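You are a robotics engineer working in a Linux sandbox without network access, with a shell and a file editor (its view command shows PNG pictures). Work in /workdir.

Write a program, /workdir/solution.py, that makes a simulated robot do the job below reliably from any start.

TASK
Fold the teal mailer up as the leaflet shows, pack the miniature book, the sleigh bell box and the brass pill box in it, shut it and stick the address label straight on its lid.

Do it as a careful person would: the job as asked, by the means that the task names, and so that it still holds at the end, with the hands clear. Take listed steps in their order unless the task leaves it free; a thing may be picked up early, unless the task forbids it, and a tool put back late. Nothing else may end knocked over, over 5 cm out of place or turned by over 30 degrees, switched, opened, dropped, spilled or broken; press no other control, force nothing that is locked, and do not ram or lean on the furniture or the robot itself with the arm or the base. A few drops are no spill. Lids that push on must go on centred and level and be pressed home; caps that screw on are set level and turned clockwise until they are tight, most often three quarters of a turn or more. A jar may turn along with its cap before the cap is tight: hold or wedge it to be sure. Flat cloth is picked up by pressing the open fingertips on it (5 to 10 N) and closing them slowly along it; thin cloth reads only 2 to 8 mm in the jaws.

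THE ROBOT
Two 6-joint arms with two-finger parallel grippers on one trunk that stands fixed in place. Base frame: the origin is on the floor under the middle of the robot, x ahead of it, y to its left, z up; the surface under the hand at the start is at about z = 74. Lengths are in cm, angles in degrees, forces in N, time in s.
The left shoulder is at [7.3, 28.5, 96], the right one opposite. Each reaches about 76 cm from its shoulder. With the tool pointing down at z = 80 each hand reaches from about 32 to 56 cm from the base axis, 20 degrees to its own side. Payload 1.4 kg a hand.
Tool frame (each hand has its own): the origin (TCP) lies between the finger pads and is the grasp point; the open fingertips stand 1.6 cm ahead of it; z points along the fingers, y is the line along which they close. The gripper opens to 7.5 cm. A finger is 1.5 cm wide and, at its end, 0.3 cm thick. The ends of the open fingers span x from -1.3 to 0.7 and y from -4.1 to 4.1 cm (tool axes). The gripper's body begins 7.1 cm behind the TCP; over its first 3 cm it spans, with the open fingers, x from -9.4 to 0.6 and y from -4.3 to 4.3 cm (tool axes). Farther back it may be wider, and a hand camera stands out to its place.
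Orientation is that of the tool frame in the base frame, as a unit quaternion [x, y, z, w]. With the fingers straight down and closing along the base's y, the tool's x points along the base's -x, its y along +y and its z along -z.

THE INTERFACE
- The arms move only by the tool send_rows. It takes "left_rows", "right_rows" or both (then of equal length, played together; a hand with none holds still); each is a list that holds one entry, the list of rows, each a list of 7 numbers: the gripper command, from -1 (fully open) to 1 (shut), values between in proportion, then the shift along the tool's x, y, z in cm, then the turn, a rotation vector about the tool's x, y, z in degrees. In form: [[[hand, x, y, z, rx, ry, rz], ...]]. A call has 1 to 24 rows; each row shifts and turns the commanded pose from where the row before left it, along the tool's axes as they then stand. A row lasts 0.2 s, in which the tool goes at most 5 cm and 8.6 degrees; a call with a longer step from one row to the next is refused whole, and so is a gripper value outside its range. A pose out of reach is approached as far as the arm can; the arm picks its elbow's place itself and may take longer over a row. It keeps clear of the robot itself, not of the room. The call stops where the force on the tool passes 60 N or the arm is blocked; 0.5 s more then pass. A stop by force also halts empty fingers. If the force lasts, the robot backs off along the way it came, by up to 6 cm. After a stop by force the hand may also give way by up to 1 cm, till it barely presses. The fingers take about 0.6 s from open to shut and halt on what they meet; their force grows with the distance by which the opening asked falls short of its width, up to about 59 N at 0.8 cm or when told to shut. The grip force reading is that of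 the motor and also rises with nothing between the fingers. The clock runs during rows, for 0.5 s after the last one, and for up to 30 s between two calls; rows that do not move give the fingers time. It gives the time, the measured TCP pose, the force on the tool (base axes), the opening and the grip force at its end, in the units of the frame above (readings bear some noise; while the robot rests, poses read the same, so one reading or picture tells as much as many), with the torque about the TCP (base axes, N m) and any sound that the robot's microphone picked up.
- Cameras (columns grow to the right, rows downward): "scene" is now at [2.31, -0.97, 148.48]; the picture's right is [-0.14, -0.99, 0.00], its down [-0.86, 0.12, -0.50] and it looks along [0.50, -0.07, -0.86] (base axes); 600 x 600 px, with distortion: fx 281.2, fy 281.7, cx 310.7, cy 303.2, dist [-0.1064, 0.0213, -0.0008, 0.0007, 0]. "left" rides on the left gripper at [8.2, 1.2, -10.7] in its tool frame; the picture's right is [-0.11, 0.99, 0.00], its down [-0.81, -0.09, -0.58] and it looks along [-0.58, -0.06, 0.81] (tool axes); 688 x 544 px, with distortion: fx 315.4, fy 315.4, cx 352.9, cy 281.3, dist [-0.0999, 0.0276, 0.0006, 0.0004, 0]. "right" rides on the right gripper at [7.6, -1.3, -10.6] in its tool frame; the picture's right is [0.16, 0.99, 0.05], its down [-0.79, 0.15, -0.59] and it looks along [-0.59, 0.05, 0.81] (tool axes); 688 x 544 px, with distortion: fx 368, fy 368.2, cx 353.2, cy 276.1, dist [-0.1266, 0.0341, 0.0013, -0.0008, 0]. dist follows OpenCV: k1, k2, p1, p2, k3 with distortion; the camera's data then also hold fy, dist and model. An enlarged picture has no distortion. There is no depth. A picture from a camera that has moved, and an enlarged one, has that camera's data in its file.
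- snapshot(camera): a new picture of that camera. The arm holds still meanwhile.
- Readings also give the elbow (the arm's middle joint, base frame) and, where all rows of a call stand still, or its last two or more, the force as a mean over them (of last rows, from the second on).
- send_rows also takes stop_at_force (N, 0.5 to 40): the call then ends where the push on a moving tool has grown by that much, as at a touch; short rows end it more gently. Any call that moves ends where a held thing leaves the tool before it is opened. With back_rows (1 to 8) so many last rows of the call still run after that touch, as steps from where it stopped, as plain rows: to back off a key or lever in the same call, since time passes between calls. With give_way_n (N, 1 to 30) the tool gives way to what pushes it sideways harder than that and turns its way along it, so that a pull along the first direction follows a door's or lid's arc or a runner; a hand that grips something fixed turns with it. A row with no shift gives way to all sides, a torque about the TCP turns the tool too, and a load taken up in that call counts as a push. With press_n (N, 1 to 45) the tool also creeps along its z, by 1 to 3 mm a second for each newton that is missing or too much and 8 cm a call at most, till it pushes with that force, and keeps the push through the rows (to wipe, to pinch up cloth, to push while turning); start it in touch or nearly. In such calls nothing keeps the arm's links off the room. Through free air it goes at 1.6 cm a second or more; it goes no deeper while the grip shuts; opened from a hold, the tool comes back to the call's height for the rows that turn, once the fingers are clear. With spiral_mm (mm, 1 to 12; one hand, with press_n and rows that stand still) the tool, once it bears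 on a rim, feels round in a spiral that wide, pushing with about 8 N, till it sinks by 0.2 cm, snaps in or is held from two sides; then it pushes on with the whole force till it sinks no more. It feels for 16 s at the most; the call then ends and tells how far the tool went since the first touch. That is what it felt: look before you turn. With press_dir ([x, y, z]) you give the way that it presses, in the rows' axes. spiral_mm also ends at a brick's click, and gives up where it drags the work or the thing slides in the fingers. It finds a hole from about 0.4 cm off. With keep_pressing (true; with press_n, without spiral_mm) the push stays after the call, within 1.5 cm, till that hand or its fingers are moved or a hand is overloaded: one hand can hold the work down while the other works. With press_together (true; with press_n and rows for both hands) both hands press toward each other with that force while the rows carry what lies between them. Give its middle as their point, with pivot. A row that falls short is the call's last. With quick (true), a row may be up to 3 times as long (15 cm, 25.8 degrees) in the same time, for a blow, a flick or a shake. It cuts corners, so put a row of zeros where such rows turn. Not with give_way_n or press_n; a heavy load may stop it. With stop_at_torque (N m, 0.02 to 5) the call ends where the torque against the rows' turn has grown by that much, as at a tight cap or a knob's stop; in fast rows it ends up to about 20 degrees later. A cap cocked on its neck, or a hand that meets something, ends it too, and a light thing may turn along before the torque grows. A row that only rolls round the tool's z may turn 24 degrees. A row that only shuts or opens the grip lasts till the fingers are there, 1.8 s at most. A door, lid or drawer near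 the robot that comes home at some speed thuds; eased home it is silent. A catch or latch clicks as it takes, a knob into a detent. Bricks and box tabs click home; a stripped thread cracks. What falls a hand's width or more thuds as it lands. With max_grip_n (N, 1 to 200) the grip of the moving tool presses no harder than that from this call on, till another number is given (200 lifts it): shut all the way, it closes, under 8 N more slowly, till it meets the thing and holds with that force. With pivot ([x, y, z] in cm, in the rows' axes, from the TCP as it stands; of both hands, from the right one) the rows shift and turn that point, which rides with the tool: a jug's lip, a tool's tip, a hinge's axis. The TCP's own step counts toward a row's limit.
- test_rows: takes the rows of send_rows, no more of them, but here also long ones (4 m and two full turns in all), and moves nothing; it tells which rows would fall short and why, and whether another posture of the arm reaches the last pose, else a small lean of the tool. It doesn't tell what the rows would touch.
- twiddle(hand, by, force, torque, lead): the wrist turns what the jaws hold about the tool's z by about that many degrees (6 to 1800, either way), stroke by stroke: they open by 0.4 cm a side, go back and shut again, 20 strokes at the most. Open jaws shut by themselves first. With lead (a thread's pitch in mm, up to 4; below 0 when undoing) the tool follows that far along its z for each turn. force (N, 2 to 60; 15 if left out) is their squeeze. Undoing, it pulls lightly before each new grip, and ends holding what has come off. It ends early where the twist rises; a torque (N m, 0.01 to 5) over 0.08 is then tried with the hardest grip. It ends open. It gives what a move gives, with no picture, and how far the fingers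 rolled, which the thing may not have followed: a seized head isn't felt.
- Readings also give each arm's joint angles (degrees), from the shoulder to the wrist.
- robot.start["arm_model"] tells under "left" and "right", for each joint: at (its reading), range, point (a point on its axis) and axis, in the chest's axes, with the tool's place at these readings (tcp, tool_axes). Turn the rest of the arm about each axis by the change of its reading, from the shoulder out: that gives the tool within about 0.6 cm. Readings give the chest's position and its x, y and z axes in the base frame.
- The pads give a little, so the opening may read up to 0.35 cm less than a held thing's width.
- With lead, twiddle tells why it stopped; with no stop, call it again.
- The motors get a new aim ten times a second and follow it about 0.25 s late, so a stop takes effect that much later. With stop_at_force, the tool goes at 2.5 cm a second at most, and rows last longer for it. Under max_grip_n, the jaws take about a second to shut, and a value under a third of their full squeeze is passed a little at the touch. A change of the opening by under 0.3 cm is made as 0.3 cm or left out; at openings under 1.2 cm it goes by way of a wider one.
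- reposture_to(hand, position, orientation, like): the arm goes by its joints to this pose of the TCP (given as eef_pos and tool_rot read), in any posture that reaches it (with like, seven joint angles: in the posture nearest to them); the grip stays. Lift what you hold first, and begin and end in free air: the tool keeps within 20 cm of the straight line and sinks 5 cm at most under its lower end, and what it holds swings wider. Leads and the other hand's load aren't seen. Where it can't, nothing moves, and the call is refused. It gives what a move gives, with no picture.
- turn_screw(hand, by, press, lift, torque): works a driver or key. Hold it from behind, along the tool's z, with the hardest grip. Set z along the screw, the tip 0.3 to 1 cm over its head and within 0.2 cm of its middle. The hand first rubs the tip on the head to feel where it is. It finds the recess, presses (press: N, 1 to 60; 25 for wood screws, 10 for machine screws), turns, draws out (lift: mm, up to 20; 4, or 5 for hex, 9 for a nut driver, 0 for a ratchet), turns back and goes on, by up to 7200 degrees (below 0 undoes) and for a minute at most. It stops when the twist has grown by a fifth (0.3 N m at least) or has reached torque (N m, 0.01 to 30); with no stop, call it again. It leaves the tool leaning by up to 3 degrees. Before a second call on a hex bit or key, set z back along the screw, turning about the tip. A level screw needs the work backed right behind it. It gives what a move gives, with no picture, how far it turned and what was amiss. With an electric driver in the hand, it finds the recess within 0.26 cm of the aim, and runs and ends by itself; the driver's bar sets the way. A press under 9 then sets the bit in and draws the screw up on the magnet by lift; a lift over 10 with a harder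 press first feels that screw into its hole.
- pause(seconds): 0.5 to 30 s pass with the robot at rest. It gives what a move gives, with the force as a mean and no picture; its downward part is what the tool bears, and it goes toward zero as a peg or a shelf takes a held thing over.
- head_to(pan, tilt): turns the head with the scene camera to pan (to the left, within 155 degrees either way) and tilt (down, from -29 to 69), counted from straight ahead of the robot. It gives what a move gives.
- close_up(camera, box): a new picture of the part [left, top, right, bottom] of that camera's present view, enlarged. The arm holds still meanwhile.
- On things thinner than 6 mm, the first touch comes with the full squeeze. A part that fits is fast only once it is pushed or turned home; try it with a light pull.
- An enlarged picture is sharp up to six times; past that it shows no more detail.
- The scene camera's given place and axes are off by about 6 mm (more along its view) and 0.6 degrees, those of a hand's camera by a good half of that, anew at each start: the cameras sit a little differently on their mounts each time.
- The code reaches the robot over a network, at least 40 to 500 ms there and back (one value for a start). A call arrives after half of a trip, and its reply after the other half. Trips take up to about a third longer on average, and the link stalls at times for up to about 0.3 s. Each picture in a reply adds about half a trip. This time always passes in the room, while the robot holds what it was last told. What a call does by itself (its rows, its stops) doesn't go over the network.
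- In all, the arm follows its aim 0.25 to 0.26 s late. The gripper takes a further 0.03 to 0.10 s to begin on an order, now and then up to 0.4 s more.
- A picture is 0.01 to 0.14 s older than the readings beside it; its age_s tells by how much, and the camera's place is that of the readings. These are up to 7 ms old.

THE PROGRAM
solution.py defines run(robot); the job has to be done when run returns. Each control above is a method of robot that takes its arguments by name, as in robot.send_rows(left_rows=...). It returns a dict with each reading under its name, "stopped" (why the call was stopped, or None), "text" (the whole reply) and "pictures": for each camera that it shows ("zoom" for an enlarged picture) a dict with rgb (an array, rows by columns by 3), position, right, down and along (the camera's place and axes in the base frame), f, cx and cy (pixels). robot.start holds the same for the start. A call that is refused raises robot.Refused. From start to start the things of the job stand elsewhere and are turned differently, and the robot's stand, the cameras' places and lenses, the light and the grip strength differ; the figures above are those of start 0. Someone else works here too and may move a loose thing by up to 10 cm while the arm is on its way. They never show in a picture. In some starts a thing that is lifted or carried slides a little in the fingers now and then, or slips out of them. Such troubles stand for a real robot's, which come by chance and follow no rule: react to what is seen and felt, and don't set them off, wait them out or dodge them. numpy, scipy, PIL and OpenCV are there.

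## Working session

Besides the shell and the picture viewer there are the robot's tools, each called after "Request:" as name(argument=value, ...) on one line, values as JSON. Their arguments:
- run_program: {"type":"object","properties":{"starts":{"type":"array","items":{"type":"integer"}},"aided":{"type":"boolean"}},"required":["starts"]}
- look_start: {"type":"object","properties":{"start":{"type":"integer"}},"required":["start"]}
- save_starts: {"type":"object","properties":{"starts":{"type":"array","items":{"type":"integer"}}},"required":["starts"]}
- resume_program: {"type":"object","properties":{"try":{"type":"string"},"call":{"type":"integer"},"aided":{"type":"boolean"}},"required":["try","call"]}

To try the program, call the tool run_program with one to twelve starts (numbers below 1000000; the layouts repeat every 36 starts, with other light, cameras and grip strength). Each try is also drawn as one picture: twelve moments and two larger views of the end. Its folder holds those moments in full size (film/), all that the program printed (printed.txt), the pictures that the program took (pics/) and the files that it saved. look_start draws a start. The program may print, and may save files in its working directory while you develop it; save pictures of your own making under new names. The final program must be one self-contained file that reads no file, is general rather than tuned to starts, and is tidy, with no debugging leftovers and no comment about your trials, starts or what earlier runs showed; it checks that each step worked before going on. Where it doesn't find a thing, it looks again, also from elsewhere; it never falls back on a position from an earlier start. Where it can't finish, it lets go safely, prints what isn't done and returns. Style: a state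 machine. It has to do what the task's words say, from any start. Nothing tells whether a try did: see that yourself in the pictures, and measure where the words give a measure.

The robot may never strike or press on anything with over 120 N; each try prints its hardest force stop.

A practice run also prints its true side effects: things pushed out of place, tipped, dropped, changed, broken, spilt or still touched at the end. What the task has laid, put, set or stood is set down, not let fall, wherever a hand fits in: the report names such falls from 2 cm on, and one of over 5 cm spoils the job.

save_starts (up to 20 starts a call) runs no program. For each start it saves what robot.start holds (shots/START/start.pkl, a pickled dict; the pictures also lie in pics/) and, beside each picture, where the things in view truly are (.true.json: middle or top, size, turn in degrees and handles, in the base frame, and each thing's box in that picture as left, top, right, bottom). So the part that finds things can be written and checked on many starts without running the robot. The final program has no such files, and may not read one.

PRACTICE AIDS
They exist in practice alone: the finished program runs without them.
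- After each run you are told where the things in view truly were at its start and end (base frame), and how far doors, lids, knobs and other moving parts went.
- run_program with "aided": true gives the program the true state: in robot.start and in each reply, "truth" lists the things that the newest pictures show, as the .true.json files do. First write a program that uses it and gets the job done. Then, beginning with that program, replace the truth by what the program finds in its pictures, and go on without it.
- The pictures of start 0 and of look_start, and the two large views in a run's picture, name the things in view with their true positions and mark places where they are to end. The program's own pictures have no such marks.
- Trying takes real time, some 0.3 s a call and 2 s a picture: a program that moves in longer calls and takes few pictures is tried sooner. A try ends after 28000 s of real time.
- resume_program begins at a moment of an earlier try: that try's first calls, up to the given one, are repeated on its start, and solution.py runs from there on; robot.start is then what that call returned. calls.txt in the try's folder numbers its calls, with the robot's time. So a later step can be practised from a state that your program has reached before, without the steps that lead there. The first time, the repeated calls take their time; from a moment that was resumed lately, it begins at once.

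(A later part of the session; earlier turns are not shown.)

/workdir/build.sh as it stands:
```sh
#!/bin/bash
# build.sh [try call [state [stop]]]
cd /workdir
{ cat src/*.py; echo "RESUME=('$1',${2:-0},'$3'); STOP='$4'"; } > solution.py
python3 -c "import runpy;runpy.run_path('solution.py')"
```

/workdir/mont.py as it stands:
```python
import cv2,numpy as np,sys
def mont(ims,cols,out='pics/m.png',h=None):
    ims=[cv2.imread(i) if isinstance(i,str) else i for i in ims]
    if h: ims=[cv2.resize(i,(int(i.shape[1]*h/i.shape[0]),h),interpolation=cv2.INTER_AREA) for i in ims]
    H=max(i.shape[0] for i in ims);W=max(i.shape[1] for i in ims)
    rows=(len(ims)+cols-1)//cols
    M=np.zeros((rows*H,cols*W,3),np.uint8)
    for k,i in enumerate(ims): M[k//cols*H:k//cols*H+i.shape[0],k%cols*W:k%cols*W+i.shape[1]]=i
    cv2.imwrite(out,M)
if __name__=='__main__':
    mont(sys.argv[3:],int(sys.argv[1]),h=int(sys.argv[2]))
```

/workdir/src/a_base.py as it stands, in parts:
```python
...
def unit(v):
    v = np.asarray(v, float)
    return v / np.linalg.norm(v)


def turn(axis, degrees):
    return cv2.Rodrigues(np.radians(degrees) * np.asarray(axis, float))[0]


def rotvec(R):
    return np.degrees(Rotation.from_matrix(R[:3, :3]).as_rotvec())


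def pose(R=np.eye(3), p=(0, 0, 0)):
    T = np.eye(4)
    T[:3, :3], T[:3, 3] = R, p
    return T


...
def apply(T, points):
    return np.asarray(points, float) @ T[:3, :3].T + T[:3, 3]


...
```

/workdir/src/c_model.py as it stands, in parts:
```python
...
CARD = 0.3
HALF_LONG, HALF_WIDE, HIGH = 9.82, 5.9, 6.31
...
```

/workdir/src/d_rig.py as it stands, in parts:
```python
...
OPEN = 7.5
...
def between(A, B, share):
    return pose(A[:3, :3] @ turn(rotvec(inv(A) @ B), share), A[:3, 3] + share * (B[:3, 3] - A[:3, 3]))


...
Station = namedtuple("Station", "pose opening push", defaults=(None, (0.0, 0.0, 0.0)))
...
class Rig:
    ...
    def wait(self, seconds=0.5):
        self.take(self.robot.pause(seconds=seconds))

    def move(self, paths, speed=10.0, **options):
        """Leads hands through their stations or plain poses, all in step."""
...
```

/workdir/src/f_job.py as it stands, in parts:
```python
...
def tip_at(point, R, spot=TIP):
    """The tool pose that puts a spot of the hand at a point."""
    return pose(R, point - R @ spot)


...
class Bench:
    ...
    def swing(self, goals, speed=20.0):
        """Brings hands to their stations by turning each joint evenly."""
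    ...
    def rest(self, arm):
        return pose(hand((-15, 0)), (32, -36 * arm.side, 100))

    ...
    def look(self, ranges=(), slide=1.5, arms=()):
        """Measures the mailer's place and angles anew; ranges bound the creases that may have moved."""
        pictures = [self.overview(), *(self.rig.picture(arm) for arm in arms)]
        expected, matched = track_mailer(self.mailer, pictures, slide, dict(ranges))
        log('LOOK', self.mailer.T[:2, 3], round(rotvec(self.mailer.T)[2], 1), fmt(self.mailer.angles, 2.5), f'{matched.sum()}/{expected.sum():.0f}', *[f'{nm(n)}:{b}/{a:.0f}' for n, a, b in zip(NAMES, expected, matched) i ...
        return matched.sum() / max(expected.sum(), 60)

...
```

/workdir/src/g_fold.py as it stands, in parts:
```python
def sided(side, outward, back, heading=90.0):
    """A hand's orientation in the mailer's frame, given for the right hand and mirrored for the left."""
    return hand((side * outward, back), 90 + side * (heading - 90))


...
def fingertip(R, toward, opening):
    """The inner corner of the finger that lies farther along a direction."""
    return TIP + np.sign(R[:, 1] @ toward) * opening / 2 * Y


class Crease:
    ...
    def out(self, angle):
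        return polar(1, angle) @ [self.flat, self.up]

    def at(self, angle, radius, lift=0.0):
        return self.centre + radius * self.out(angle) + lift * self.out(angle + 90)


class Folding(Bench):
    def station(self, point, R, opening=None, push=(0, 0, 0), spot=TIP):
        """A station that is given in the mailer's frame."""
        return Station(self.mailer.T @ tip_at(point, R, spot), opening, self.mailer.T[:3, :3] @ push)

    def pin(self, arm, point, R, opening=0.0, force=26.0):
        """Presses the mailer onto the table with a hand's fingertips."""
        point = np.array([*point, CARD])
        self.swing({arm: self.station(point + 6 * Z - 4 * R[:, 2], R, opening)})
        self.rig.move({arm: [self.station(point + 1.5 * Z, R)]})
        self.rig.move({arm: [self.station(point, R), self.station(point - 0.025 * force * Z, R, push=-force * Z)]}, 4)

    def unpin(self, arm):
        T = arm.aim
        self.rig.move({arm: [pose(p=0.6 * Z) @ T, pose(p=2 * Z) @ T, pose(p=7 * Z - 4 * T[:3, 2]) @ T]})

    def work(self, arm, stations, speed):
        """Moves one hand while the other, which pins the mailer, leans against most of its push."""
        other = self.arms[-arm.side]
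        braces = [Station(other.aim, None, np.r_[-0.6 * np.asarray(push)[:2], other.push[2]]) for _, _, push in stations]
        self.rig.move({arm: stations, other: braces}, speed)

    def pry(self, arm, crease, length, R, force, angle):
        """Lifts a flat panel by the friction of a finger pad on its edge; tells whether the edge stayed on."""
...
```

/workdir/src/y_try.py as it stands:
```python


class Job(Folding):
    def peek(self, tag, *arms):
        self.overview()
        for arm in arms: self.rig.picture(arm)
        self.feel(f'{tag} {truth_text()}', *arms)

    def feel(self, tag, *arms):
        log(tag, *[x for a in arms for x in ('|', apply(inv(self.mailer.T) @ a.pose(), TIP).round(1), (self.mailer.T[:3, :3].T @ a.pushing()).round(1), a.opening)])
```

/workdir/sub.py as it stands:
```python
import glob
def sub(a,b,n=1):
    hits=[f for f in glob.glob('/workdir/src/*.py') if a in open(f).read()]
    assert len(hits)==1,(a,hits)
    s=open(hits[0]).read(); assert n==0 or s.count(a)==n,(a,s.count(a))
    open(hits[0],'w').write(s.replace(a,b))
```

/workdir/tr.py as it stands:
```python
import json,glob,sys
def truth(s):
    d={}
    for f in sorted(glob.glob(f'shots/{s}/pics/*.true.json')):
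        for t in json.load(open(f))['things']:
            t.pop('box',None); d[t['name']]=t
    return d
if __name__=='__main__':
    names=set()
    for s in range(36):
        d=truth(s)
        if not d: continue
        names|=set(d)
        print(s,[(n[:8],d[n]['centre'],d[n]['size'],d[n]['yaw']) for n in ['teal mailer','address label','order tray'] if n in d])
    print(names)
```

```bash
cd /workdir && cat >> src/g_fold.py <<'EOF'

    def hold_floor(self, side):
        """Pins the floor with the other hand, so that the hand of this side can work."""
        self.pin(self.arms[-side], (-4.3 * side, -1), sided(-side, 0, -25), 5.0)

    def push_ear(self, ear, over, seconds):
        """Swings an ear to an angle, holds it there and lets it spring back."""
        (kind, s), arm, start = ear, self.arms[ear[1]], self.mailer.angles[ear]
        front = kind == "front ear"
        crease = Crease(ear, self.mailer.angles, -7.1 if front else 7.1)
        leans = ((36, -22, 85), (55, -8, 120)) if front else ((40, 13, 91), (50, -33, 53))

        def on(angle, gap=0.0, force=0.0, radius=4.3):
            R = sided(s, *(np.interp(angle, (0, 160), pair) for pair in zip(*leans)))
            return self.station(crease.at(angle, radius, -0.6 - gap), R, 0.0, force * crease.out(angle + 90))

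        self.swing({arm: backed(on(start, 1.0), 7)})
        self.work(arm, [on(start, 1.0), on(start)], 6)
        self.work(arm, [on(angle, force=2.6) for angle in np.linspace(start + 12, over, 8)], 4)
        self.peek('over', arm)
        self.rig.wait(seconds)
        self.work(arm, [on(angle) for angle in np.linspace(over - 15, 70, 4)] + [backed(on(70), 7)], 7)

    def fold_ears(self, s=1):
        self.look({"front": (60, 110), "back": (50, 110), ("wing", 1): (-20, 30)}, 3)
        self.hold_floor(s)
        for kind in ("front ear", "back ear"):
            self.push_ear((kind, s), 155, 8)
            self.look({(kind, s): (20, 130)}, arms=[self.arms[s]])
        self.swing({self.arms[s]: self.rest(self.arms[s])})
        self.unpin(self.arms[-s])
        self.swing({self.arms[-s]: self.rest(self.arms[-s])})
        self.look({"front": (60, 110), "back": (50, 110)})
        return "ears_left" if s > 0 else "lift_side"

    def ears_left(self):
        return self.fold_ears(-1)

    def lift_side(self, s=1):
        self.hold_floor(s)
        self.pry(self.arms[s], Crease(("outer", s), {}, 0.0), 12.98, sided(s, 10, -8), 4.5, 40)
        self.look({("outer", s): (0, 50)})
        return "roll_side"

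    def roll_side(self, s=1):
        arm = self.arms[s]
        crease = Crease(("outer", s), {}, -0.3)

        def raising(angle, radius=11.8, force=0.0):
            return self.station(crease.at(angle, radius, -0.35), sided(s, 32, -22), 0.0, force * crease.out(angle + 90))

        def rolling(angle, lean, gap=9.0, force=4.2):
            top = min(angle, 90)
            roll = Crease(("inner", s), {("outer", s): 90, ("top", s): top}, -0.3)
            point, R = roll.at(angle - top, 4.6, -0.15), sided(s, lean, -25)
            opening = min(OPEN, (HALF_LONG + CARD / 2 + gap - s * point[0]) / math.cos(math.radians(lean)))
            return self.station(point, R, opening, force * roll.out(angle - top + 90), fingertip(R, -s * X, opening))

        self.work(arm, [raising(25, 16), raising(6, 14.5), raising(6)], 6)
        self.work(arm, [raising(angle, force=2.0) for angle in range(15, 91, 15)], 5)
        self.peek('up', arm)
        self.work(arm, [rolling(15, 25), rolling(35, 20), rolling(55, 15)], 3)
        self.peek(55, arm)
        self.work(arm, [rolling(75, 14), rolling(95, 12)], 3)
        self.peek(95, arm)
        self.work(arm, [rolling(105, 10, 0), rolling(120, 7, 0), rolling(135, 4, 0)], 2)
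        self.peek(135, arm)
        self.work(arm, [rolling(150, 1, 0), rolling(165, 0, 0), rolling(178, 0, 0, 2)], 2)
        self.peek(178, arm)
        self.rig.move({arm: [Station(arm.aim, 0.0)] * 5}, max_grip_n=25)
        self.peek('squeezed', arm)
        self.rig.move({arm: [Station(arm.aim, 3.0)] * 4 + [pose(p=8 * Z) @ arm.aim]}, max_grip_n=200)
        self.peek('free', arm)
        self.swing({arm: self.rest(arm)})
        self.unpin(self.arms[-s])
        self.swing({self.arms[-s]: self.rest(self.arms[-s])})
        self.mailer.angles.update({(part, s): 90.0 for part in ("outer", "top", "inner")})
        self.look({"front": (60, 110), "back": (50, 110)})
        return "next"
EOF
python3 - <<'EOF'
from sub import sub
sub('''class Crease:''','''def backed(station, distance):
    """A station drawn back along the fingers."""
    return Station(station.pose @ pose(p=-distance * Z), station.opening)


class Crease:''')
sub('''force * roll.out(angle - top + 90), fingertip''','''force * roll.out(angle - top + 90) * [angle < 90, 1, 1], fingertip''')
EOF
./build.sh 024_start15 152 fold_ears next && python3 dry.py fold_ears,ears_left 40.6 1.4 -107 front=81,back=77 && python3 dry.py lift_side,roll_side 40.6 1.4 -107 front=81,back=77,FE=90,BE=90
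```

```text
-- fold_ears
fold_ears:1000>push_ear:989 chest=-1.8(cmd Rcam) joint=3.9(cmd r[ 27 -10 171 -23 -10  53])
fold_ears:1000>push_ear:990>work:881 chest=-0.9(Rstalk) joint=4.9(r[ 27  -3 170 -28 -10  53])
fold_ears:1000>push_ear:994>work:881 chest=0.7(cmd Rcam)
fold_ears:1000>push_ear:991>work:881 card=0.3(Rcarr/BEr)
-- ears_left
[1009, 1000, 989] the left hand cannot reach its station (joints [ -5.  87.  14. 104.  36.  21.])
time 85
-- lift_side
-- roll_side
roll_side:1031>work:881 chest=1.0(cmd Rcam)
roll_side:1032>work:881 chest=2.4(Rcam)
roll_side:1040>work:881 hh=2.3(j5/j5)
time 62
```

```bash
cd /workdir && cat top.py; python3 - <<'EOF'
from tr import truth
for s in range(36):
    d=truth(s)
    print(s,*[f"{n[:5]}({d[n]['centre'][0]:.0f},{d[n]['centre'][1]:.0f},{d[n]['yaw']:.0f})" for n in ['teal mailer','address label','order tray'] if n in d],end=' | ' if s%2==0 else '\n')
print([n for n in truth(15) if not n.startswith('teal')])
EOF
```

```text
import cv2,numpy as np,pickle,sys
from tr import truth
from mont import mont
def proj(c,P):
    d=P-np.array(c['position']);z=d@np.array(c['along']);x=d@np.array(c['right'])/z;y=d@np.array(c['down'])/z
    if c.get('dist') is not None:
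        k1,k2,p1,p2,k3=c['dist'];r=x*x+y*y;f=1+k1*r+k2*r*r
        x,y=x*f+2*p1*x*y+p2*(r+2*x*x),y*f+p1*(r+2*y*y)+2*p2*x*y
    return np.stack([c['cx']+c['f']*x,c['cy']+c.get('fy',c['f'])*y],-1)
if __name__=='__main__':
  ims=[]
  for s in range(36):
    c=pickle.load(open(f'shots/{s}/start.pkl','rb'))['pictures']['scene'];z=truth(s)['teal mailer']['centre'][2]
    X,Y=np.meshgrid(np.arange(95,5,-.5),np.arange(65,-65,-.5),indexing='ij')
    uv=proj(c,np.stack([X,Y,X*0+z],-1)).astype('f4')
    im=cv2.remap(c['rgb'][...,::-1].copy(),uv[...,0],uv[...,1],cv2.INTER_LINEAR)
    cv2.putText(im,str(s),(5,20),0,.6,(0,0,255),2)
    for x in (20,40,60): cv2.circle(im,(130,int((95-x)*2)),2,(0,0,255),-1)
    ims.append(im)
  mont(ims,6)
0 teal (48,-1,-130) addre(55,33,-88) order(38,-46,41) | 1 teal (34,-2,-120) addre(47,32,-102) order(27,-42,51)
2 teal (30,-0,-109) addre(25,31,-85) order(30,-38,-162) | 3 teal (39,-6,-85) addre(42,37,-105) order(42,-36,-91)
4 teal (44,2,-99) addre(44,37,-122) order(45,-36,26) | 5 teal (42,12,-112) addre(37,43,-101)
6 teal (44,20,171) addre(37,44,-67) order(38,-26,-101) | 7 teal (28,-3,-85) addre(26,36,-50) order(45,-37,-82)
8 teal (38,3,-105) addre(34,37,-72) | 9 teal (38,16,-110) addre(30,54,-59) order(37,-21,-123)
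10 teal (27,-8,-93) addre(36,25,-76) order(35,-46,-8) | 11 teal (30,18,-47) addre(28,50,-83)
12 teal (45,-9,-98) addre(54,27,-119) order(51,-45,-87) | 13 teal (36,9,-85) addre(26,48,-94)
14 teal (35,10,-55) addre(34,53,-112) | 15 teal (42,1,-102) addre(45,36,-89) order(32,-40,-169)
16 teal (33,-6,-167) addre(30,25,-68) order(31,-45,-124) | 17 teal (44,2,-71) addre(30,40,-85) order(44,-35,-105)
18 teal (45,12,-109) addre(44,50,-99) order(50,-28,41) | 19 teal (46,6,-163) addre(48,36,-121) order(34,-37,-2)
20 teal (45,-0,-69) addre(35,38,-113) order(49,-35,-92) | 21 teal (49,-1,-158) addre(45,32,-58) order(35,-37,-12)
22 teal (43,5,-129) addre(38,41,-112) order(53,-35,98) | 23 teal (37,15,-42) addre(26,51,-83)
24 teal (41,5,-130) addre(37,43,-95) order(39,-34,-10) | 25 teal (30,2,-87) addre(25,42,-66)
26 teal (35,-6,-82) addre(32,37,-88) | 27 teal (36,-9,-91) addre(43,26,-50)
28 teal (48,-5,-110) addre(51,36,-71) | 29 teal (38,-2,-72) addre(39,35,-67) order(53,-39,27)
30 teal (46,16,-76) addre(32,45,-84) order(46,-25,30) | 31 teal (35,12,-100) addre(23,50,-87) order(44,-18,-73)
32 teal (33,4,-97) addre(34,35,-96) | 33 teal (38,-6,-124) addre(40,33,-78) order(33,-41,-1)
34 teal (34,-10,-120) addre(36,24,-127) | 35 teal (34,3,-84) addre(36,41,-105) order(36,-30,-92)
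['miniature book', 'sleigh bell box', 'brass pill box', 'address label', 'order tray', 'label feeder', 'mailing carton left flap']
```

```bash
cd /workdir && python3 top.py
```

```text
(no output)
```

View /workdir/pics/m.png

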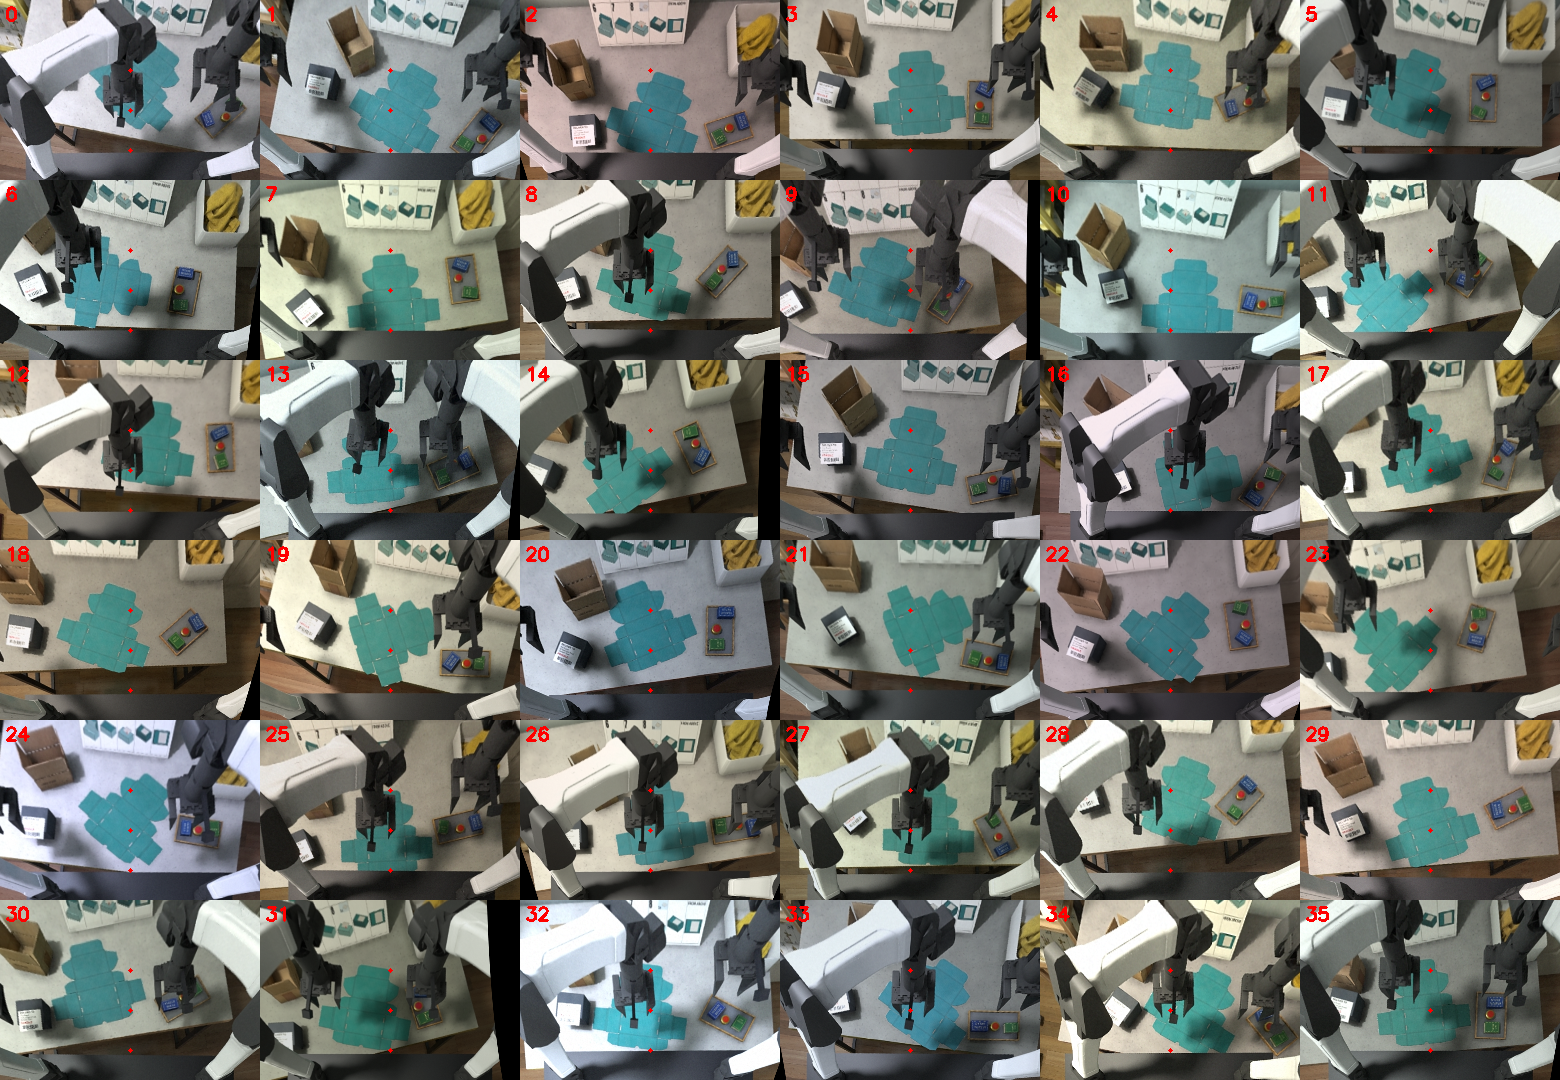

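```bash
cd /workdir && python3 - <<'EOF'
from sub import sub
sub('''    def work(self, arm''','''    def drag(self, goal, force=8.0):
        """Slides the mailer to a place with both hands' fingertips pressed on its floor."""
        start = self.mailer.T

        def on(arm, share, height, down=0.0, pull=0.0):
            here, ahead = (apply(between(start, goal, t), (5.5 * arm.side, -1, height)) for t in (share, share + 0.01))
            R = turn(Z, -90) @ sided(arm.side, 20, -27)
            return Station(tip_at(here, R), 0.0, pull * unit(ahead - here) - down * Z)

        def both(steps, speed):
            self.rig.move({arm: [on(arm, *step) for step in steps] for arm in self.arms.values()}, speed)

        self.swing({arm: backed(on(arm, 0, 5), 6) for arm in self.arms.values()})
        both([(0, 1.5)], 10)
        both([(0, CARD), (0, 0, force), *((t, 0, force, 0.3 * force) for t in np.linspace(0, 1, 7)), (1, 0, force), (1, 1)], 5)
        self.rig.move({arm: [backed(on(arm, 1, 5), 6)] for arm in self.arms.values()})
        self.swing({arm: self.rest(arm) for arm in self.arms.values()})
        self.mailer.T = goal
        self.look(slide=3)

    def square_up(self):
        self.look({"front": (60, 110), "back": (50, 110), ("wing", 1): (-20, 30)}, 3)
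        self.drag(pose(turn(Z, -90), (40, -1, self.mailer.T[2, 3])))
        return "fold_ears"

    def work(self, arm''')
sub('''        self.look({"front": (60, 110), "back": (50, 110), ("wing", 1): (-20, 30)}, 3)
        self.hold_floor(s)''','''        self.hold_floor(s)''')
EOF
./build.sh 024_start15 152 square_up next && python3 dry.py square_up,fold_ears,ears_left 40.6 1.4 -107 front=81,back=77 && python3 dry.py lift_side,roll_side 40 -1 -90 front=81,back=77,FE=90,BE=90
```

```text
-- square_up
square_up:899>drag:891>both:887 card=-0.3(Lcarr/front)
-- fold_ears
fold_ears:1024>push_ear:1014 chest=-0.9(cmd Rcam)
fold_ears:1024>push_ear:1015>work:906 chest=-0.1(cmd Rcam)
[1024, 1014] the right hand cannot reach its station (joints [ -1.  82.  20.  93. -39.  -7.])
-- ears_left
ears_left:1033>fold_ears:1022>hold_floor:1001>pin:869 hh=-1.8(j5/carr)
ears_left:1033>fold_ears:1022>hold_floor:1001>pin:870 hh=-2.3(j5/j5)
ears_left:1033>fold_ears:1022>hold_floor:1001>pin:871 hh=-3.0(j5/j5)
ears_left:1033>fold_ears:1024>push_ear:1014 chest=-0.8(cmd Lcam)
ears_left:1033>fold_ears:1024>push_ear:1015>work:906 chest=-0.0(cmd Lcam)
[1033, 1024, 1014] the left hand cannot reach its station (joints [-2. 80. 25. 89. 40.  4.])
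time 68
-- lift_side
-- roll_side
roll_side:1064>work:906 hh=2.4(j5/j5)
time 62
```

```bash
cd /workdir && python3 - <<'EOF'
from sub import sub
sub("R = turn(Z, -90) @ sided(arm.side, 20, -27)","R = turn(Z, np.clip(rotvec(turn(Z, 90) @ between(start, goal, share)[:3, :3])[2], -15, 15) - 90) @ sided(arm.side, 20, -27)")
sub("((36, -22, 85), (55, -8, 120)) if front else ((40, 13, 91), (50, -33, 53))","((40, -12, 98), (55, -8, 120)) if front else ((42, 7, 93), (50, -33, 53))")
sub("self.swing({arm: backed(on(start, 1.0), 7)})","self.swing({arm: raised(on(start, 1.0, radius=8), 3)})")
sub('''class Crease:''','''def raised(station, height):
    return Station(pose(p=height * Z) @ station.pose, station.opening)


class Crease:''')
EOF
./build.sh 024_start15 152 square_up next && python3 dry.py square_up,fold_ears,ears_left 40.6 1.4 -107 front=81,back=77
```

```text
-- square_up
square_up:903>drag:895>both:891 card=-0.3(Lcarr/front)
-- fold_ears
fold_ears:1028>push_ear:1020>work:910 card=0.3(Rcarr/BEr)
-- ears_left
ears_left:1037>fold_ears:1028>push_ear:1020>work:910 card=0.3(Lcarr/BEl)
time 125
```

```bash
cd /workdir && sed -i 's/(5.5 \* arm.side, -1, height)/(5.5 * arm.side, -0.4, height)/' src/g_fold.py && ./build.sh 024_start15 152 square_up lift_side
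```

```text
(no output)
```

Request:
resume_program(try="024_start15", call=152, aided=true)

```text
start 15: the program ran to its end; ended at 400 s after 46 calls; force stops 0; side effects: order box is still touched; picture: runs/025_start15/film.png
truly, at the start (base frame, cm): teal mailer middle [42.3, 0.6, 74.4], turned -102.0 degrees; miniature book middle [30.2, -32.8, 75.7], turned 15.0 degrees; teal mailer inside top [42.7, 0.6, 74.5], turned -102.0 degrees; sleigh bell box middle [31.5, -45.4, 75.8], turned -6.0 degrees; brass pill box middle [34.5, -39.5, 75.7], turned -63.0 degrees; address label middle [44.6, 35.9, 81.7], turned -89.0 degrees; order tray middle [32.0, -39.6, 74.9], turned -169.0 degrees; teal mailer right inner wall middle [38.1, -18.8, 74.4], turned to 0.0 degrees (shut 90.0, open 0.0); label feeder middle [48.3, 35.9, 78.0], turned -89.0 degrees; teal mailer right wall top middle [38.8, -15.5, 74.4], turned to 0.0 degrees (shut 90.0, open 0.0); teal mailer right front ear middle [31.0, -9.3, 74.4], turned to -0.0 degrees (shut 90.0, open 0.0); teal mailer right outer wall middle [39.6, -12.1, 74.4], turned to -0.0 degrees (shut 90.0, open 0.0); teal mailer left inner wall middle [46.5, 20.1, 74.4], turned to 0.0 degrees (shut 90.0, open 0.0); teal mailer right back ear middle [48.5, -13.1, 74.4], turned to 0.0 degrees (shut 90.0, open 0.0); teal mailer left front ear middle [36.2, 14.4, 74.4], turned to -0.0 degrees (shut 90.0, open 0.0); mailing carton left flap middle [62.1, 33.3, 83.6], turned to 7.0 degrees (shut -90.0, open 60.0)
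truly, at the end (base frame, cm): teal mailer middle [40.8, -0.6, 74.4], turned -97.0 degrees; miniature book middle [30.2, -32.8, 75.7], turned 15.0 degrees; sleigh bell box middle [31.5, -45.4, 75.8], turned -6.0 degrees; brass pill box middle [34.5, -39.5, 75.7], turned -63.0 degrees; address label middle [44.6, 35.9, 81.7], turned -89.0 degrees; teal mailer right front ear middle [35.5, -9.5, 78.0], turned to 88.3 degrees (shut 90.0, open 0.0); teal mailer front wall middle [34.2, 0.3, 77.4], turned to 74.6 degrees (shut 90.0, open 0.0); teal mailer right back ear middle [44.2, -10.5, 78.2], turned to 91.7 degrees (shut 90.0, open 0.0); teal mailer right outer wall middle [39.1, -13.5, 74.4], turned to 0.2 degrees (shut 90.0, open 0.0); teal mailer left wall top middle [43.0, 15.8, 74.4], turned to 0.3 degrees (shut 90.0, open 0.0); teal mailer left inner wall middle [43.4, 19.2, 74.4], turned to 0.1 degrees (shut 90.0, open 0.0); teal mailer back wall middle [47.9, -1.5, 77.3], turned to 67.8 degrees (shut 90.0, open 0.0); teal mailer left front ear middle [37.8, 8.8, 78.0], turned to 102.9 degrees (shut 90.0, open 0.0); teal mailer left outer wall middle [42.5, 12.3, 74.4], turned to 0.1 degrees (shut 90.0, open 0.0); teal mailer right wall top middle [38.7, -16.9, 74.4], turned to -0.0 degrees (shut 90.0, open 0.0); teal mailer left back ear middle [49.5, 10.5, 77.2], turned to -1.4 degrees (shut 90.0, open 0.0)
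truly, parts that move: teal mailer right inner wall turns from 90 (shut) to 0 (open) degrees: 0 at the start, 0 to 0 on the way, -0 at the end; teal mailer right wall top turns from 90 (shut) to 0 (open) degrees: 0 at the start, 0 to 0 on the way, -0 at the end; teal mailer right front ear turns from 90 (shut) to 0 (open) degrees: -0 at the start, -1.1 to 170.1 on the way, 88.3 at the end; teal mailer right outer wall turns from 90 (shut) to 0 (open) degrees: -0 at the start, -1.2 to 0.5 on the way, 0.2 at the end; teal mailer left inner wall turns from 90 (shut) to 0 (open) degrees: 0 at the start, 0 to 1.1 on the way, 0.1 at the end; teal mailer right back ear turns from 90 (shut) to 0 (open) degrees: 0 at the start, -2.4 to 154.1 on the way, 91.7 at the end; teal mailer left front ear turns from 90 (shut) to 0 (open) degrees: -0 at the start, -1.1 to 171.9 on the way, 102.9 at the end; mailing carton left flap turns from -90 (shut) to 60 (open) degrees: 7 at the start, 7 to 7 on the way, 7 at the end
```

```bash
cd /workdir && ./lg; ls runs/025*/*.jpg
```

```text
09:29:11
runs/025_start15
[152] STATE square_up cpu 0.46
[153] LOOK [40.65  1.4 ] -107.1 front=81 back=76 Wr=3 487/506 | true  @41.2,1.3,-108
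[159] LOOK [40.31 -0.35] -97.3 front=81 back=75 Wr=3 493/513 | true  @40.8,-0.5,-98
[160] STATE fold_ears cpu 1.36
[168] over front=77 back=74 FEr=170 @40.9,-0.4,-98 | [ 6.  -4.7  1.5] [-1.1 -0.5 -0.9] 0.0
[172] LOOK [40.36 -0.31] -97.4 front=77 back=75 FEr=104 514/549 | true front=77 back=74 FEr=102 @40.9,-0.4,-98
[177] over front=77 back=68 FEr=102 BEr=154 @40.9,-0.4,-98 | [5.9 4.6 2.2] [-1.   1.3  0. ] 0.0
[181] LOOK [40.35 -0.31] -97.4 front=77 back=70 FEr=104 BEr=93 512/634 back:0/27 lid:5/10 Ol:5/17 BEr:11/23 | true front=77 back=68 FEr=102 BEr=92 @40.9,-0.4,-98
[185] LOOK [40.36 -0.31] -97.4 front=77 back=69 FEr=104 BEr=93 442/482 back:0/13 | true FEr=102 @40.9,-0.4,-98
[186] STATE ears_left cpu 3.17
[194] over front=75 back=68 FEl=172 FEr=88 BEr=92 @40.8,-0.6,-98 | [-5.8 -5.1  1.5] [ 0.5 -1.  -0.1] 0.0
[198] LOOK [40.34 -0.44] -97.0 front=74 back=69 FEl=104 FEr=104 BEr=93 Wr=3 516/570 | true front=75 back=68 FEl=103 FEr=88 BEr=92 @40.8,-0.6,-97
[198] Traceback (most recent call last):
  File "solution.py", line 1156, in run
    state = getattr(job, state)()
  File "solution.py", line 1037, in ears_left
    return self.fold_ears(-1)
  File "solution.py", line 1028, in fold_ears
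    self.push_ear((kind, s), 155, 8)
  File "solution.py", line 1018, in push_ear
    self.swing({arm: raised(on(start, 1.0, radius=8), 3)})
  File "solution.py", line 738, in swing
    raise Trouble(f"the {arm.name} hand cannot reach its station (joints {end.round()})")
<run_path>.Trouble: the left hand cannot reach its station (joints [-3. 87. 14. 88. 43. 11.])
runs/025_start15/p153_s.jpg
runs/025_start15/p159_s.jpg
runs/025_start15/p167_s.jpg
runs/025_start15/p168_r.jpg
runs/025_start15/p171_s.jpg
runs/025_start15/p172_r.jpg
runs/025_start15/p176_s.jpg
runs/025_start15/p177_r.jpg
runs/025_start15/p180_s.jpg
runs/025_start15/p181_r.jpg
runs/025_start15/p185_s.jpg
runs/025_start15/p193_s.jpg
runs/025_start15/p194_l.jpg
runs/025_start15/p197_s.jpg
runs/025_start15/p198_l.jpg
```

```bash
cd /workdir && ./build.sh 025_start15 186 lift_side next; python3 dry.py lift_side,roll_side 40.4 -0.3 -97.4 front=77,back=69,FEr=104,BEr=90
```

```text
-- lift_side
-- roll_side
roll_side:1068>work:910 hh=2.2(j5/j5)
time 62
```

Request:
resume_program(try="025_start15", call=186, aided=true)

```text
start 15: the program ran to its end; ended at 445 s after 38 calls; force stops 0; side effects: none; picture: runs/026_start15/film.png
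truly, at the start (base frame, cm): teal mailer middle [42.3, 0.6, 74.4], turned -102.0 degrees; miniature book middle [30.2, -32.8, 75.7], turned 15.0 degrees; teal mailer inside top [42.7, 0.6, 74.5], turned -102.0 degrees; sleigh bell box middle [31.5, -45.4, 75.8], turned -6.0 degrees; brass pill box middle [34.5, -39.5, 75.7], turned -63.0 degrees; address label middle [44.6, 35.9, 81.7], turned -89.0 degrees; order tray middle [32.0, -39.6, 74.9], turned -169.0 degrees; teal mailer right inner wall middle [38.1, -18.8, 74.4], turned to 0.0 degrees (shut 90.0, open 0.0); label feeder middle [48.3, 35.9, 78.0], turned -89.0 degrees; teal mailer right wall top middle [38.8, -15.5, 74.4], turned to 0.0 degrees (shut 90.0, open 0.0); teal mailer right front ear middle [31.0, -9.3, 74.4], turned to -0.0 degrees (shut 90.0, open 0.0); teal mailer right outer wall middle [39.6, -12.1, 74.4], turned to -0.0 degrees (shut 90.0, open 0.0); teal mailer left inner wall middle [46.5, 20.1, 74.4], turned to 0.0 degrees (shut 90.0, open 0.0); teal mailer right back ear middle [48.5, -13.1, 74.4], turned to 0.0 degrees (shut 90.0, open 0.0); teal mailer left front ear middle [36.2, 14.4, 74.4], turned to -0.0 degrees (shut 90.0, open 0.0); mailing carton left flap middle [62.1, 33.3, 83.6], turned to 7.0 degrees (shut -90.0, open 60.0)
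truly, at the end (base frame, cm): teal mailer middle [40.9, -0.4, 74.4], turned -98.0 degrees; miniature book middle [30.2, -32.8, 75.7], turned 15.0 degrees; teal mailer inside top [41.3, -0.4, 74.5], turned -98.0 degrees; sleigh bell box middle [31.5, -45.4, 75.8], turned -6.0 degrees; brass pill box middle [34.5, -39.5, 75.7], turned -63.0 degrees; address label middle [44.6, 35.9, 81.7], turned -89.0 degrees; order tray middle [32.0, -39.6, 74.9], turned -169.0 degrees; label feeder middle [48.3, 35.9, 78.0], turned -89.0 degrees; teal mailer right inner wall middle [38.3, -19.9, 76.0], turned to -1.1 degrees (shut 90.0, open 0.0); teal mailer right wall top middle [38.7, -16.7, 75.0], turned to 13.6 degrees (shut 90.0, open 0.0); teal mailer left inner wall middle [43.6, 19.3, 74.4], turned to 0.1 degrees (shut 90.0, open 0.0); teal mailer right lid wing middle [49.7, -12.7, 85.7], turned to 2.0 degrees (shut 90.0, open 0.0); teal mailer left front ear middle [36.0, 12.5, 77.3], turned to -1.1 degrees (shut 90.0, open 0.0); mailing carton left flap middle [62.1, 33.3, 83.6], turned to 7.0 degrees (shut -90.0, open 60.0); teal mailer left wall top middle [43.1, 15.9, 74.4], turned to 0.2 degrees (shut 90.0, open 0.0); teal mailer right outer wall middle [39.2, -13.3, 74.7], turned to 4.6 degrees (shut 90.0, open 0.0)
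truly, parts that move: teal mailer right inner wall turns from 90 (shut) to 0 (open) degrees: 0 at the start, -2.5 to 14.2 on the way, -1.1 at the end; teal mailer right wall top turns from 90 (shut) to 0 (open) degrees: 0 at the start, 0 to 17.4 on the way, 13.6 at the end; teal mailer right front ear turns from 90 (shut) to 0 (open) degrees: -0 at the start, -1.1 to 170.1 on the way, 90.3 at the end; teal mailer right outer wall turns from 90 (shut) to 0 (open) degrees: -0 at the start, -0 to 15.3 on the way, 4.6 at the end; teal mailer left inner wall turns from 90 (shut) to 0 (open) degrees: 0 at the start, 0 to 0.1 on the way, 0.1 at the end; teal mailer right back ear turns from 90 (shut) to 0 (open) degrees: 0 at the start, -1.3 to 154.1 on the way, 91.8 at the end; teal mailer left front ear turns from 90 (shut) to 0 (open) degrees: -0 at the start, -1.1 to -0 on the way, -1.1 at the end; mailing carton left flap turns from -90 (shut) to 60 (open) degrees: 7 at the start, 7 to 7 on the way, 7 at the end
```

```bash
cd /workdir && ./lg; python3 mont.py 4 380 $(ls runs/026*/*_r.jpg) $(ls runs/026*/*_s.jpg | tail -1)
```

```text
09:33:53
runs/026_start15
[186] STATE lift_side cpu 0.39
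[194] pry False [-1.38  0.16  0.55]
[196] LOOK [40.38 -0.31] -97.4 front=77 back=69 Tr=3 FEr=104 BEr=93 296/331 back:0/13 | true front=77 back=68 Tr=6 FEr=102 @40.9,-0.4,-98
[197] STATE roll_side cpu 0.83
[201] up front=77 back=68 Or=5 FEr=102 BEr=92 @40.9,-0.4,-98 | [ 9.5 -0.4 12.1] [ 1.2 -0.5  1.8] 0.07
[204] 55 front=77 back=68 Or=5 Tr=14 FEr=102 BEr=92 @40.9,-0.4,-98 | [ 8.8 -1.   7.9] [ 0.3 -0.4  1. ] 7.5
[207] 95 front=77 back=68 Or=5 Tr=14 FEr=102 BEr=92 @40.9,-0.4,-98 | [ 9.3 -1.3  4. ] [ 0.5 -0.5  1.2] 7.5
[208] TEXT ['the right forearm leant on something, up to 4 N']
[210] 135 front=77 back=68 Or=5 Tr=14 FEr=102 BEr=92 @40.9,-0.4,-98 | [ 8.6 -0.6  2.5] [-0.  -0.3 -0.3] 4.2
[211] TEXT ['the right forearm leant on something, up to 8 N']
[213] 178 front=77 back=68 Or=5 Tr=14 FEr=96 BEr=92 @40.9,-0.4,-98 | [9.  0.4 2.2] [ 0.4 -0.8  0. ] 1.51
[216] squeezed front=77 back=68 Or=5 Tr=14 FEr=90 BEr=92 @40.9,-0.4,-98 | [9.1 0.4 2.2] [ 0.4 -0.7 -0.1] 0.05
[219] free front=77 back=68 Or=5 FEr=90 BEr=92 @40.9,-0.4,-98 | [ 9.5 -0.   9.8] [-0.  -0.3  0.7] 3.04
[223] LOOK [40.43 -0.29] -97.2 front=77 back=69 Or=90 Tr=90 Ir=90 FEr=104 BEr=93 368/420 back:0/6 Tr:0/25 | true Or=5 Tr=14 @40.9,-0.4,-98
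[224] END next
```

View /workdir/pics/m.png

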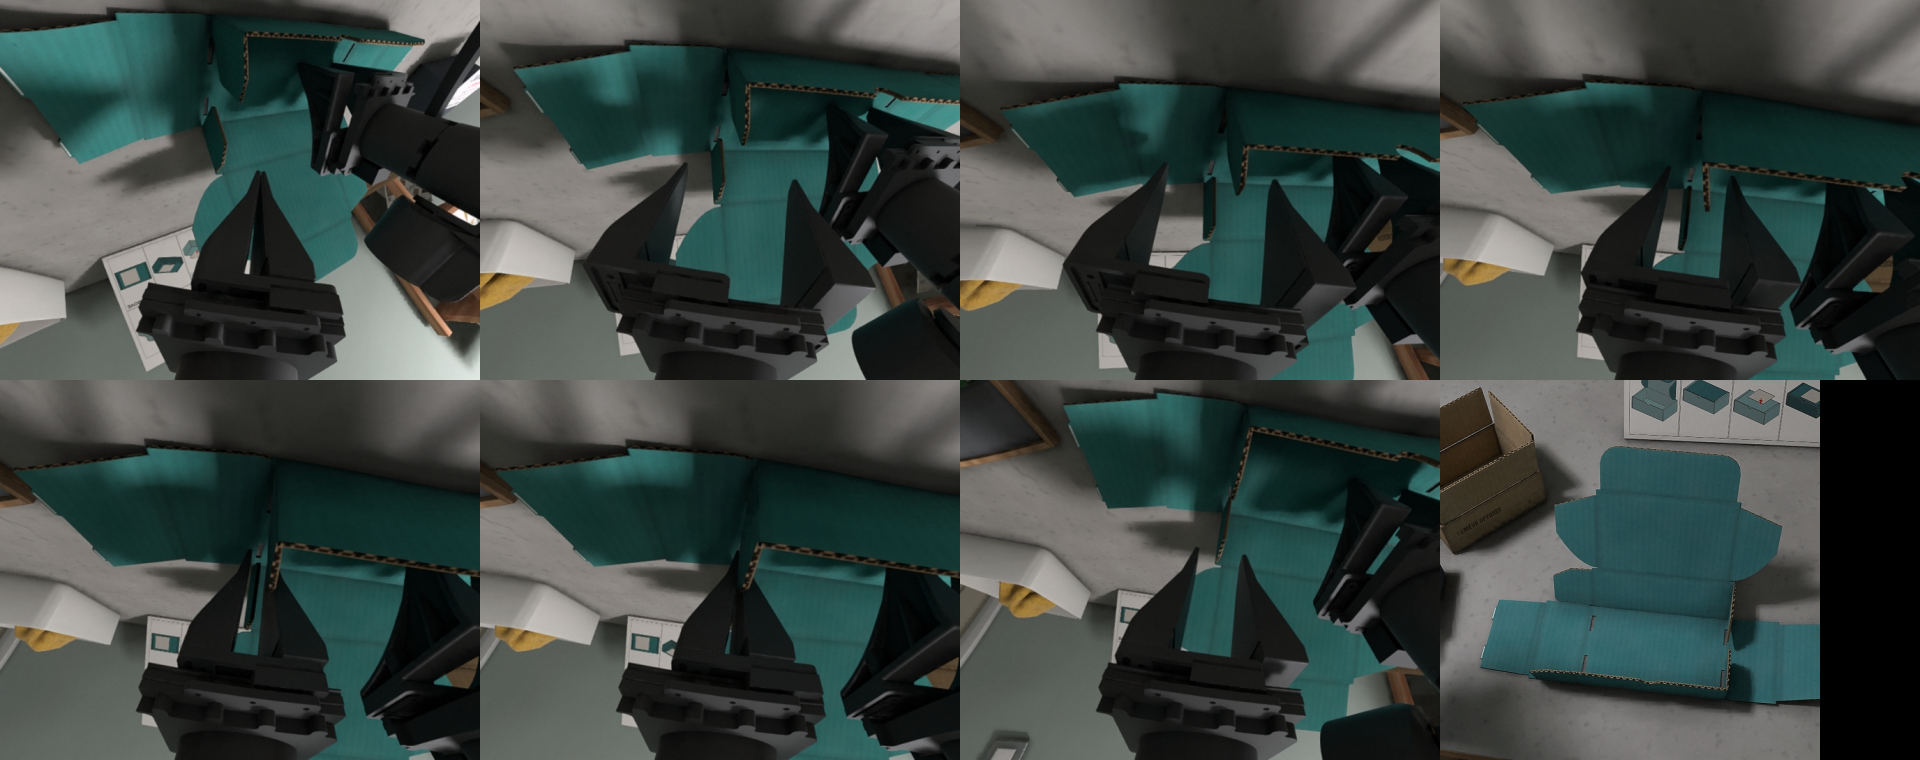

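```bash
cd /workdir && cat >> src/y_try.py <<'EOF'

    def t1(self, s=1):
        arm = self.arms[s]
        self.pin(self.arms[-s], (-2 * s, -1), sided(-s, 20, -25), 0.0)
        crease, length, R, force = Crease(("top", s), {}, 0.0), 6.67, sided(s, 10, -8), 5.5
        spot, radius = fingertip(R, crease.flat, 3.0), length - 0.03 * force
        low = crease.centre * [1, 1, 0] - 0.1 * Z
        def edge(out, up, inward=0.0, down=0.0):
            return self.station(low + out * crease.flat + up * Z, R, 3.0, -inward * crease.flat - down * Z, spot)
        def lifted(a, out, share):
            push = share * force * (min(0.4, 0.08 + 0.025 * a) * crease.out(a + 90) - crease.out(a))
            return self.station(crease.at(a, out, -0.05), R, 3.0, push, spot)
        self.swing({arm: edge(length + 1.0, 4.0)})
        self.work(arm, [edge(length + 0.7, 0.4), edge(length + 0.6, 0, 0, 1), edge(length, 0, 1, 1), edge(length - 0.1, 0, 3, 2), edge(radius, 0, force, 1.5 + 0.15 * force)], 3)
        for w in ((2, 5, 10), (18,), (26,), (35,), (45,), (55,)):
            self.work(arm, [lifted(a, radius, 1) for a in w], 0.8); self.peek(w, arm)
        self.work(arm, [lifted(35, length, .3), lifted(35, length + 2, 0)], 3); self.peek('free', arm)
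        def on(u, z, f=0): return self.station(np.array([s * u, -.3, z]), sided(s, 40, -22), 0.0)
        self.work(arm, [on(25, 4), on(24, .6), on(21.5, .6)], 5)
        for u, z in ((21, 2), (20, 3.2), (18.5, 4), (17, 4.7), (15.5, 5.8), (14, 6.8), (12, 7.7), (10, 8), (8, 8), (6, 8), (4, 8)):
            self.work(arm, [on(u, z)], 3); self.peek((u, z), arm)
EOF
./build.sh 025_start15 186 t1 next
```

```text
(no output)
```

Request:
resume_program(try="025_start15", call=186, aided=true)

```text
start 15: the program ran to its end; ended at 439 s after 61 calls; force stops 0; side effects: order box is still touched; order box right inner is still touched; picture: runs/027_start15/film.png
truly, at the start (base frame, cm): teal mailer middle [42.3, 0.6, 74.4], turned -102.0 degrees; miniature book middle [30.2, -32.8, 75.7], turned 15.0 degrees; teal mailer inside top [42.7, 0.6, 74.5], turned -102.0 degrees; sleigh bell box middle [31.5, -45.4, 75.8], turned -6.0 degrees; brass pill box middle [34.5, -39.5, 75.7], turned -63.0 degrees; address label middle [44.6, 35.9, 81.7], turned -89.0 degrees; order tray middle [32.0, -39.6, 74.9], turned -169.0 degrees; teal mailer right inner wall middle [38.1, -18.8, 74.4], turned to 0.0 degrees (shut 90.0, open 0.0); label feeder middle [48.3, 35.9, 78.0], turned -89.0 degrees; teal mailer right wall top middle [38.8, -15.5, 74.4], turned to 0.0 degrees (shut 90.0, open 0.0); teal mailer right front ear middle [31.0, -9.3, 74.4], turned to -0.0 degrees (shut 90.0, open 0.0); teal mailer right outer wall middle [39.6, -12.1, 74.4], turned to -0.0 degrees (shut 90.0, open 0.0); teal mailer left inner wall middle [46.5, 20.1, 74.4], turned to 0.0 degrees (shut 90.0, open 0.0); teal mailer right back ear middle [48.5, -13.1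, 74.4], turned to 0.0 degrees (shut 90.0, open 0.0); teal mailer left front ear middle [36.2, 14.4, 74.4], turned to -0.0 degrees (shut 90.0, open 0.0); mailing carton left flap middle [62.1, 33.3, 83.6], turned to 7.0 degrees (shut -90.0, open 60.0)
truly, at the end (base frame, cm): teal mailer middle [40.9, -0.4, 74.4], turned -98.0 degrees; miniature book middle [30.2, -32.8, 75.7], turned 15.0 degrees; teal mailer inside top [41.3, -0.5, 74.5], turned -98.0 degrees; sleigh bell box middle [31.5, -45.4, 75.8], turned -6.0 degrees; brass pill box middle [34.5, -39.5, 75.7], turned -63.0 degrees; address label middle [44.6, 35.9, 81.7], turned -89.0 degrees; teal mailer right inner wall middle [40.2, -5.5, 81.4], turned to 10.1 degrees (shut 90.0, open 0.0); teal mailer right wall top middle [39.7, -8.8, 80.7], turned to 60.6 degrees (shut 90.0, open 0.0); teal mailer front wall middle [34.1, 0.5, 77.4], turned to 72.5 degrees (shut 90.0, open 0.0); teal mailer right outer wall middle [39.6, -9.6, 77.5], turned to 99.6 degrees (shut 90.0, open 0.0); teal mailer right front ear middle [34.9, -7.4, 77.9], turned to 133.4 degrees (shut 90.0, open 0.0); teal mailer right back ear middle [44.6, -8.9, 77.9], turned to 128.0 degrees (shut 90.0, open 0.0); teal mailer back wall middle [47.7, -1.4, 77.4], turned to 71.8 degrees (shut 90.0, open 0.0); teal mailer left outer wall middle [42.6, 12.5, 74.4], turned to 0.1 degrees (shut 90.0, open 0.0); teal mailer left front ear middle [35.7, 12.5, 77.3], turned to -1.1 degrees (shut 90.0, open 0.0); teal mailer right lid wing middle [48.8, -12.7, 86.0], turned to 2.0 degrees (shut 90.0, open 0.0)
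truly, parts that move: teal mailer right inner wall turns from 90 (shut) to 0 (open) degrees: 0 at the start, 0 to 14.9 on the way, 10.1 at the end; teal mailer right wall top turns from 90 (shut) to 0 (open) degrees: 0 at the start, 0 to 74.2 on the way, 60.6 at the end; teal mailer right front ear turns from 90 (shut) to 0 (open) degrees: -0 at the start, -0 to 138.8 on the way, 133.4 at the end; teal mailer right outer wall turns from 90 (shut) to 0 (open) degrees: -0 at the start, -0 to 99.7 on the way, 99.6 at the end; teal mailer left inner wall turns from 90 (shut) to 0 (open) degrees: 0 at the start, 0 to 0.1 on the way, 0.1 at the end; teal mailer right back ear turns from 90 (shut) to 0 (open) degrees: 0 at the start, 0 to 128 on the way, 128 at the end; teal mailer left front ear turns from 90 (shut) to 0 (open) degrees: -0 at the start, -1.1 to -0 on the way, -1.1 at the end; mailing carton left flap turns from -90 (shut) to 60 (open) degrees: 7 at the start, 7 to 7 on the way, 7 at the end
```

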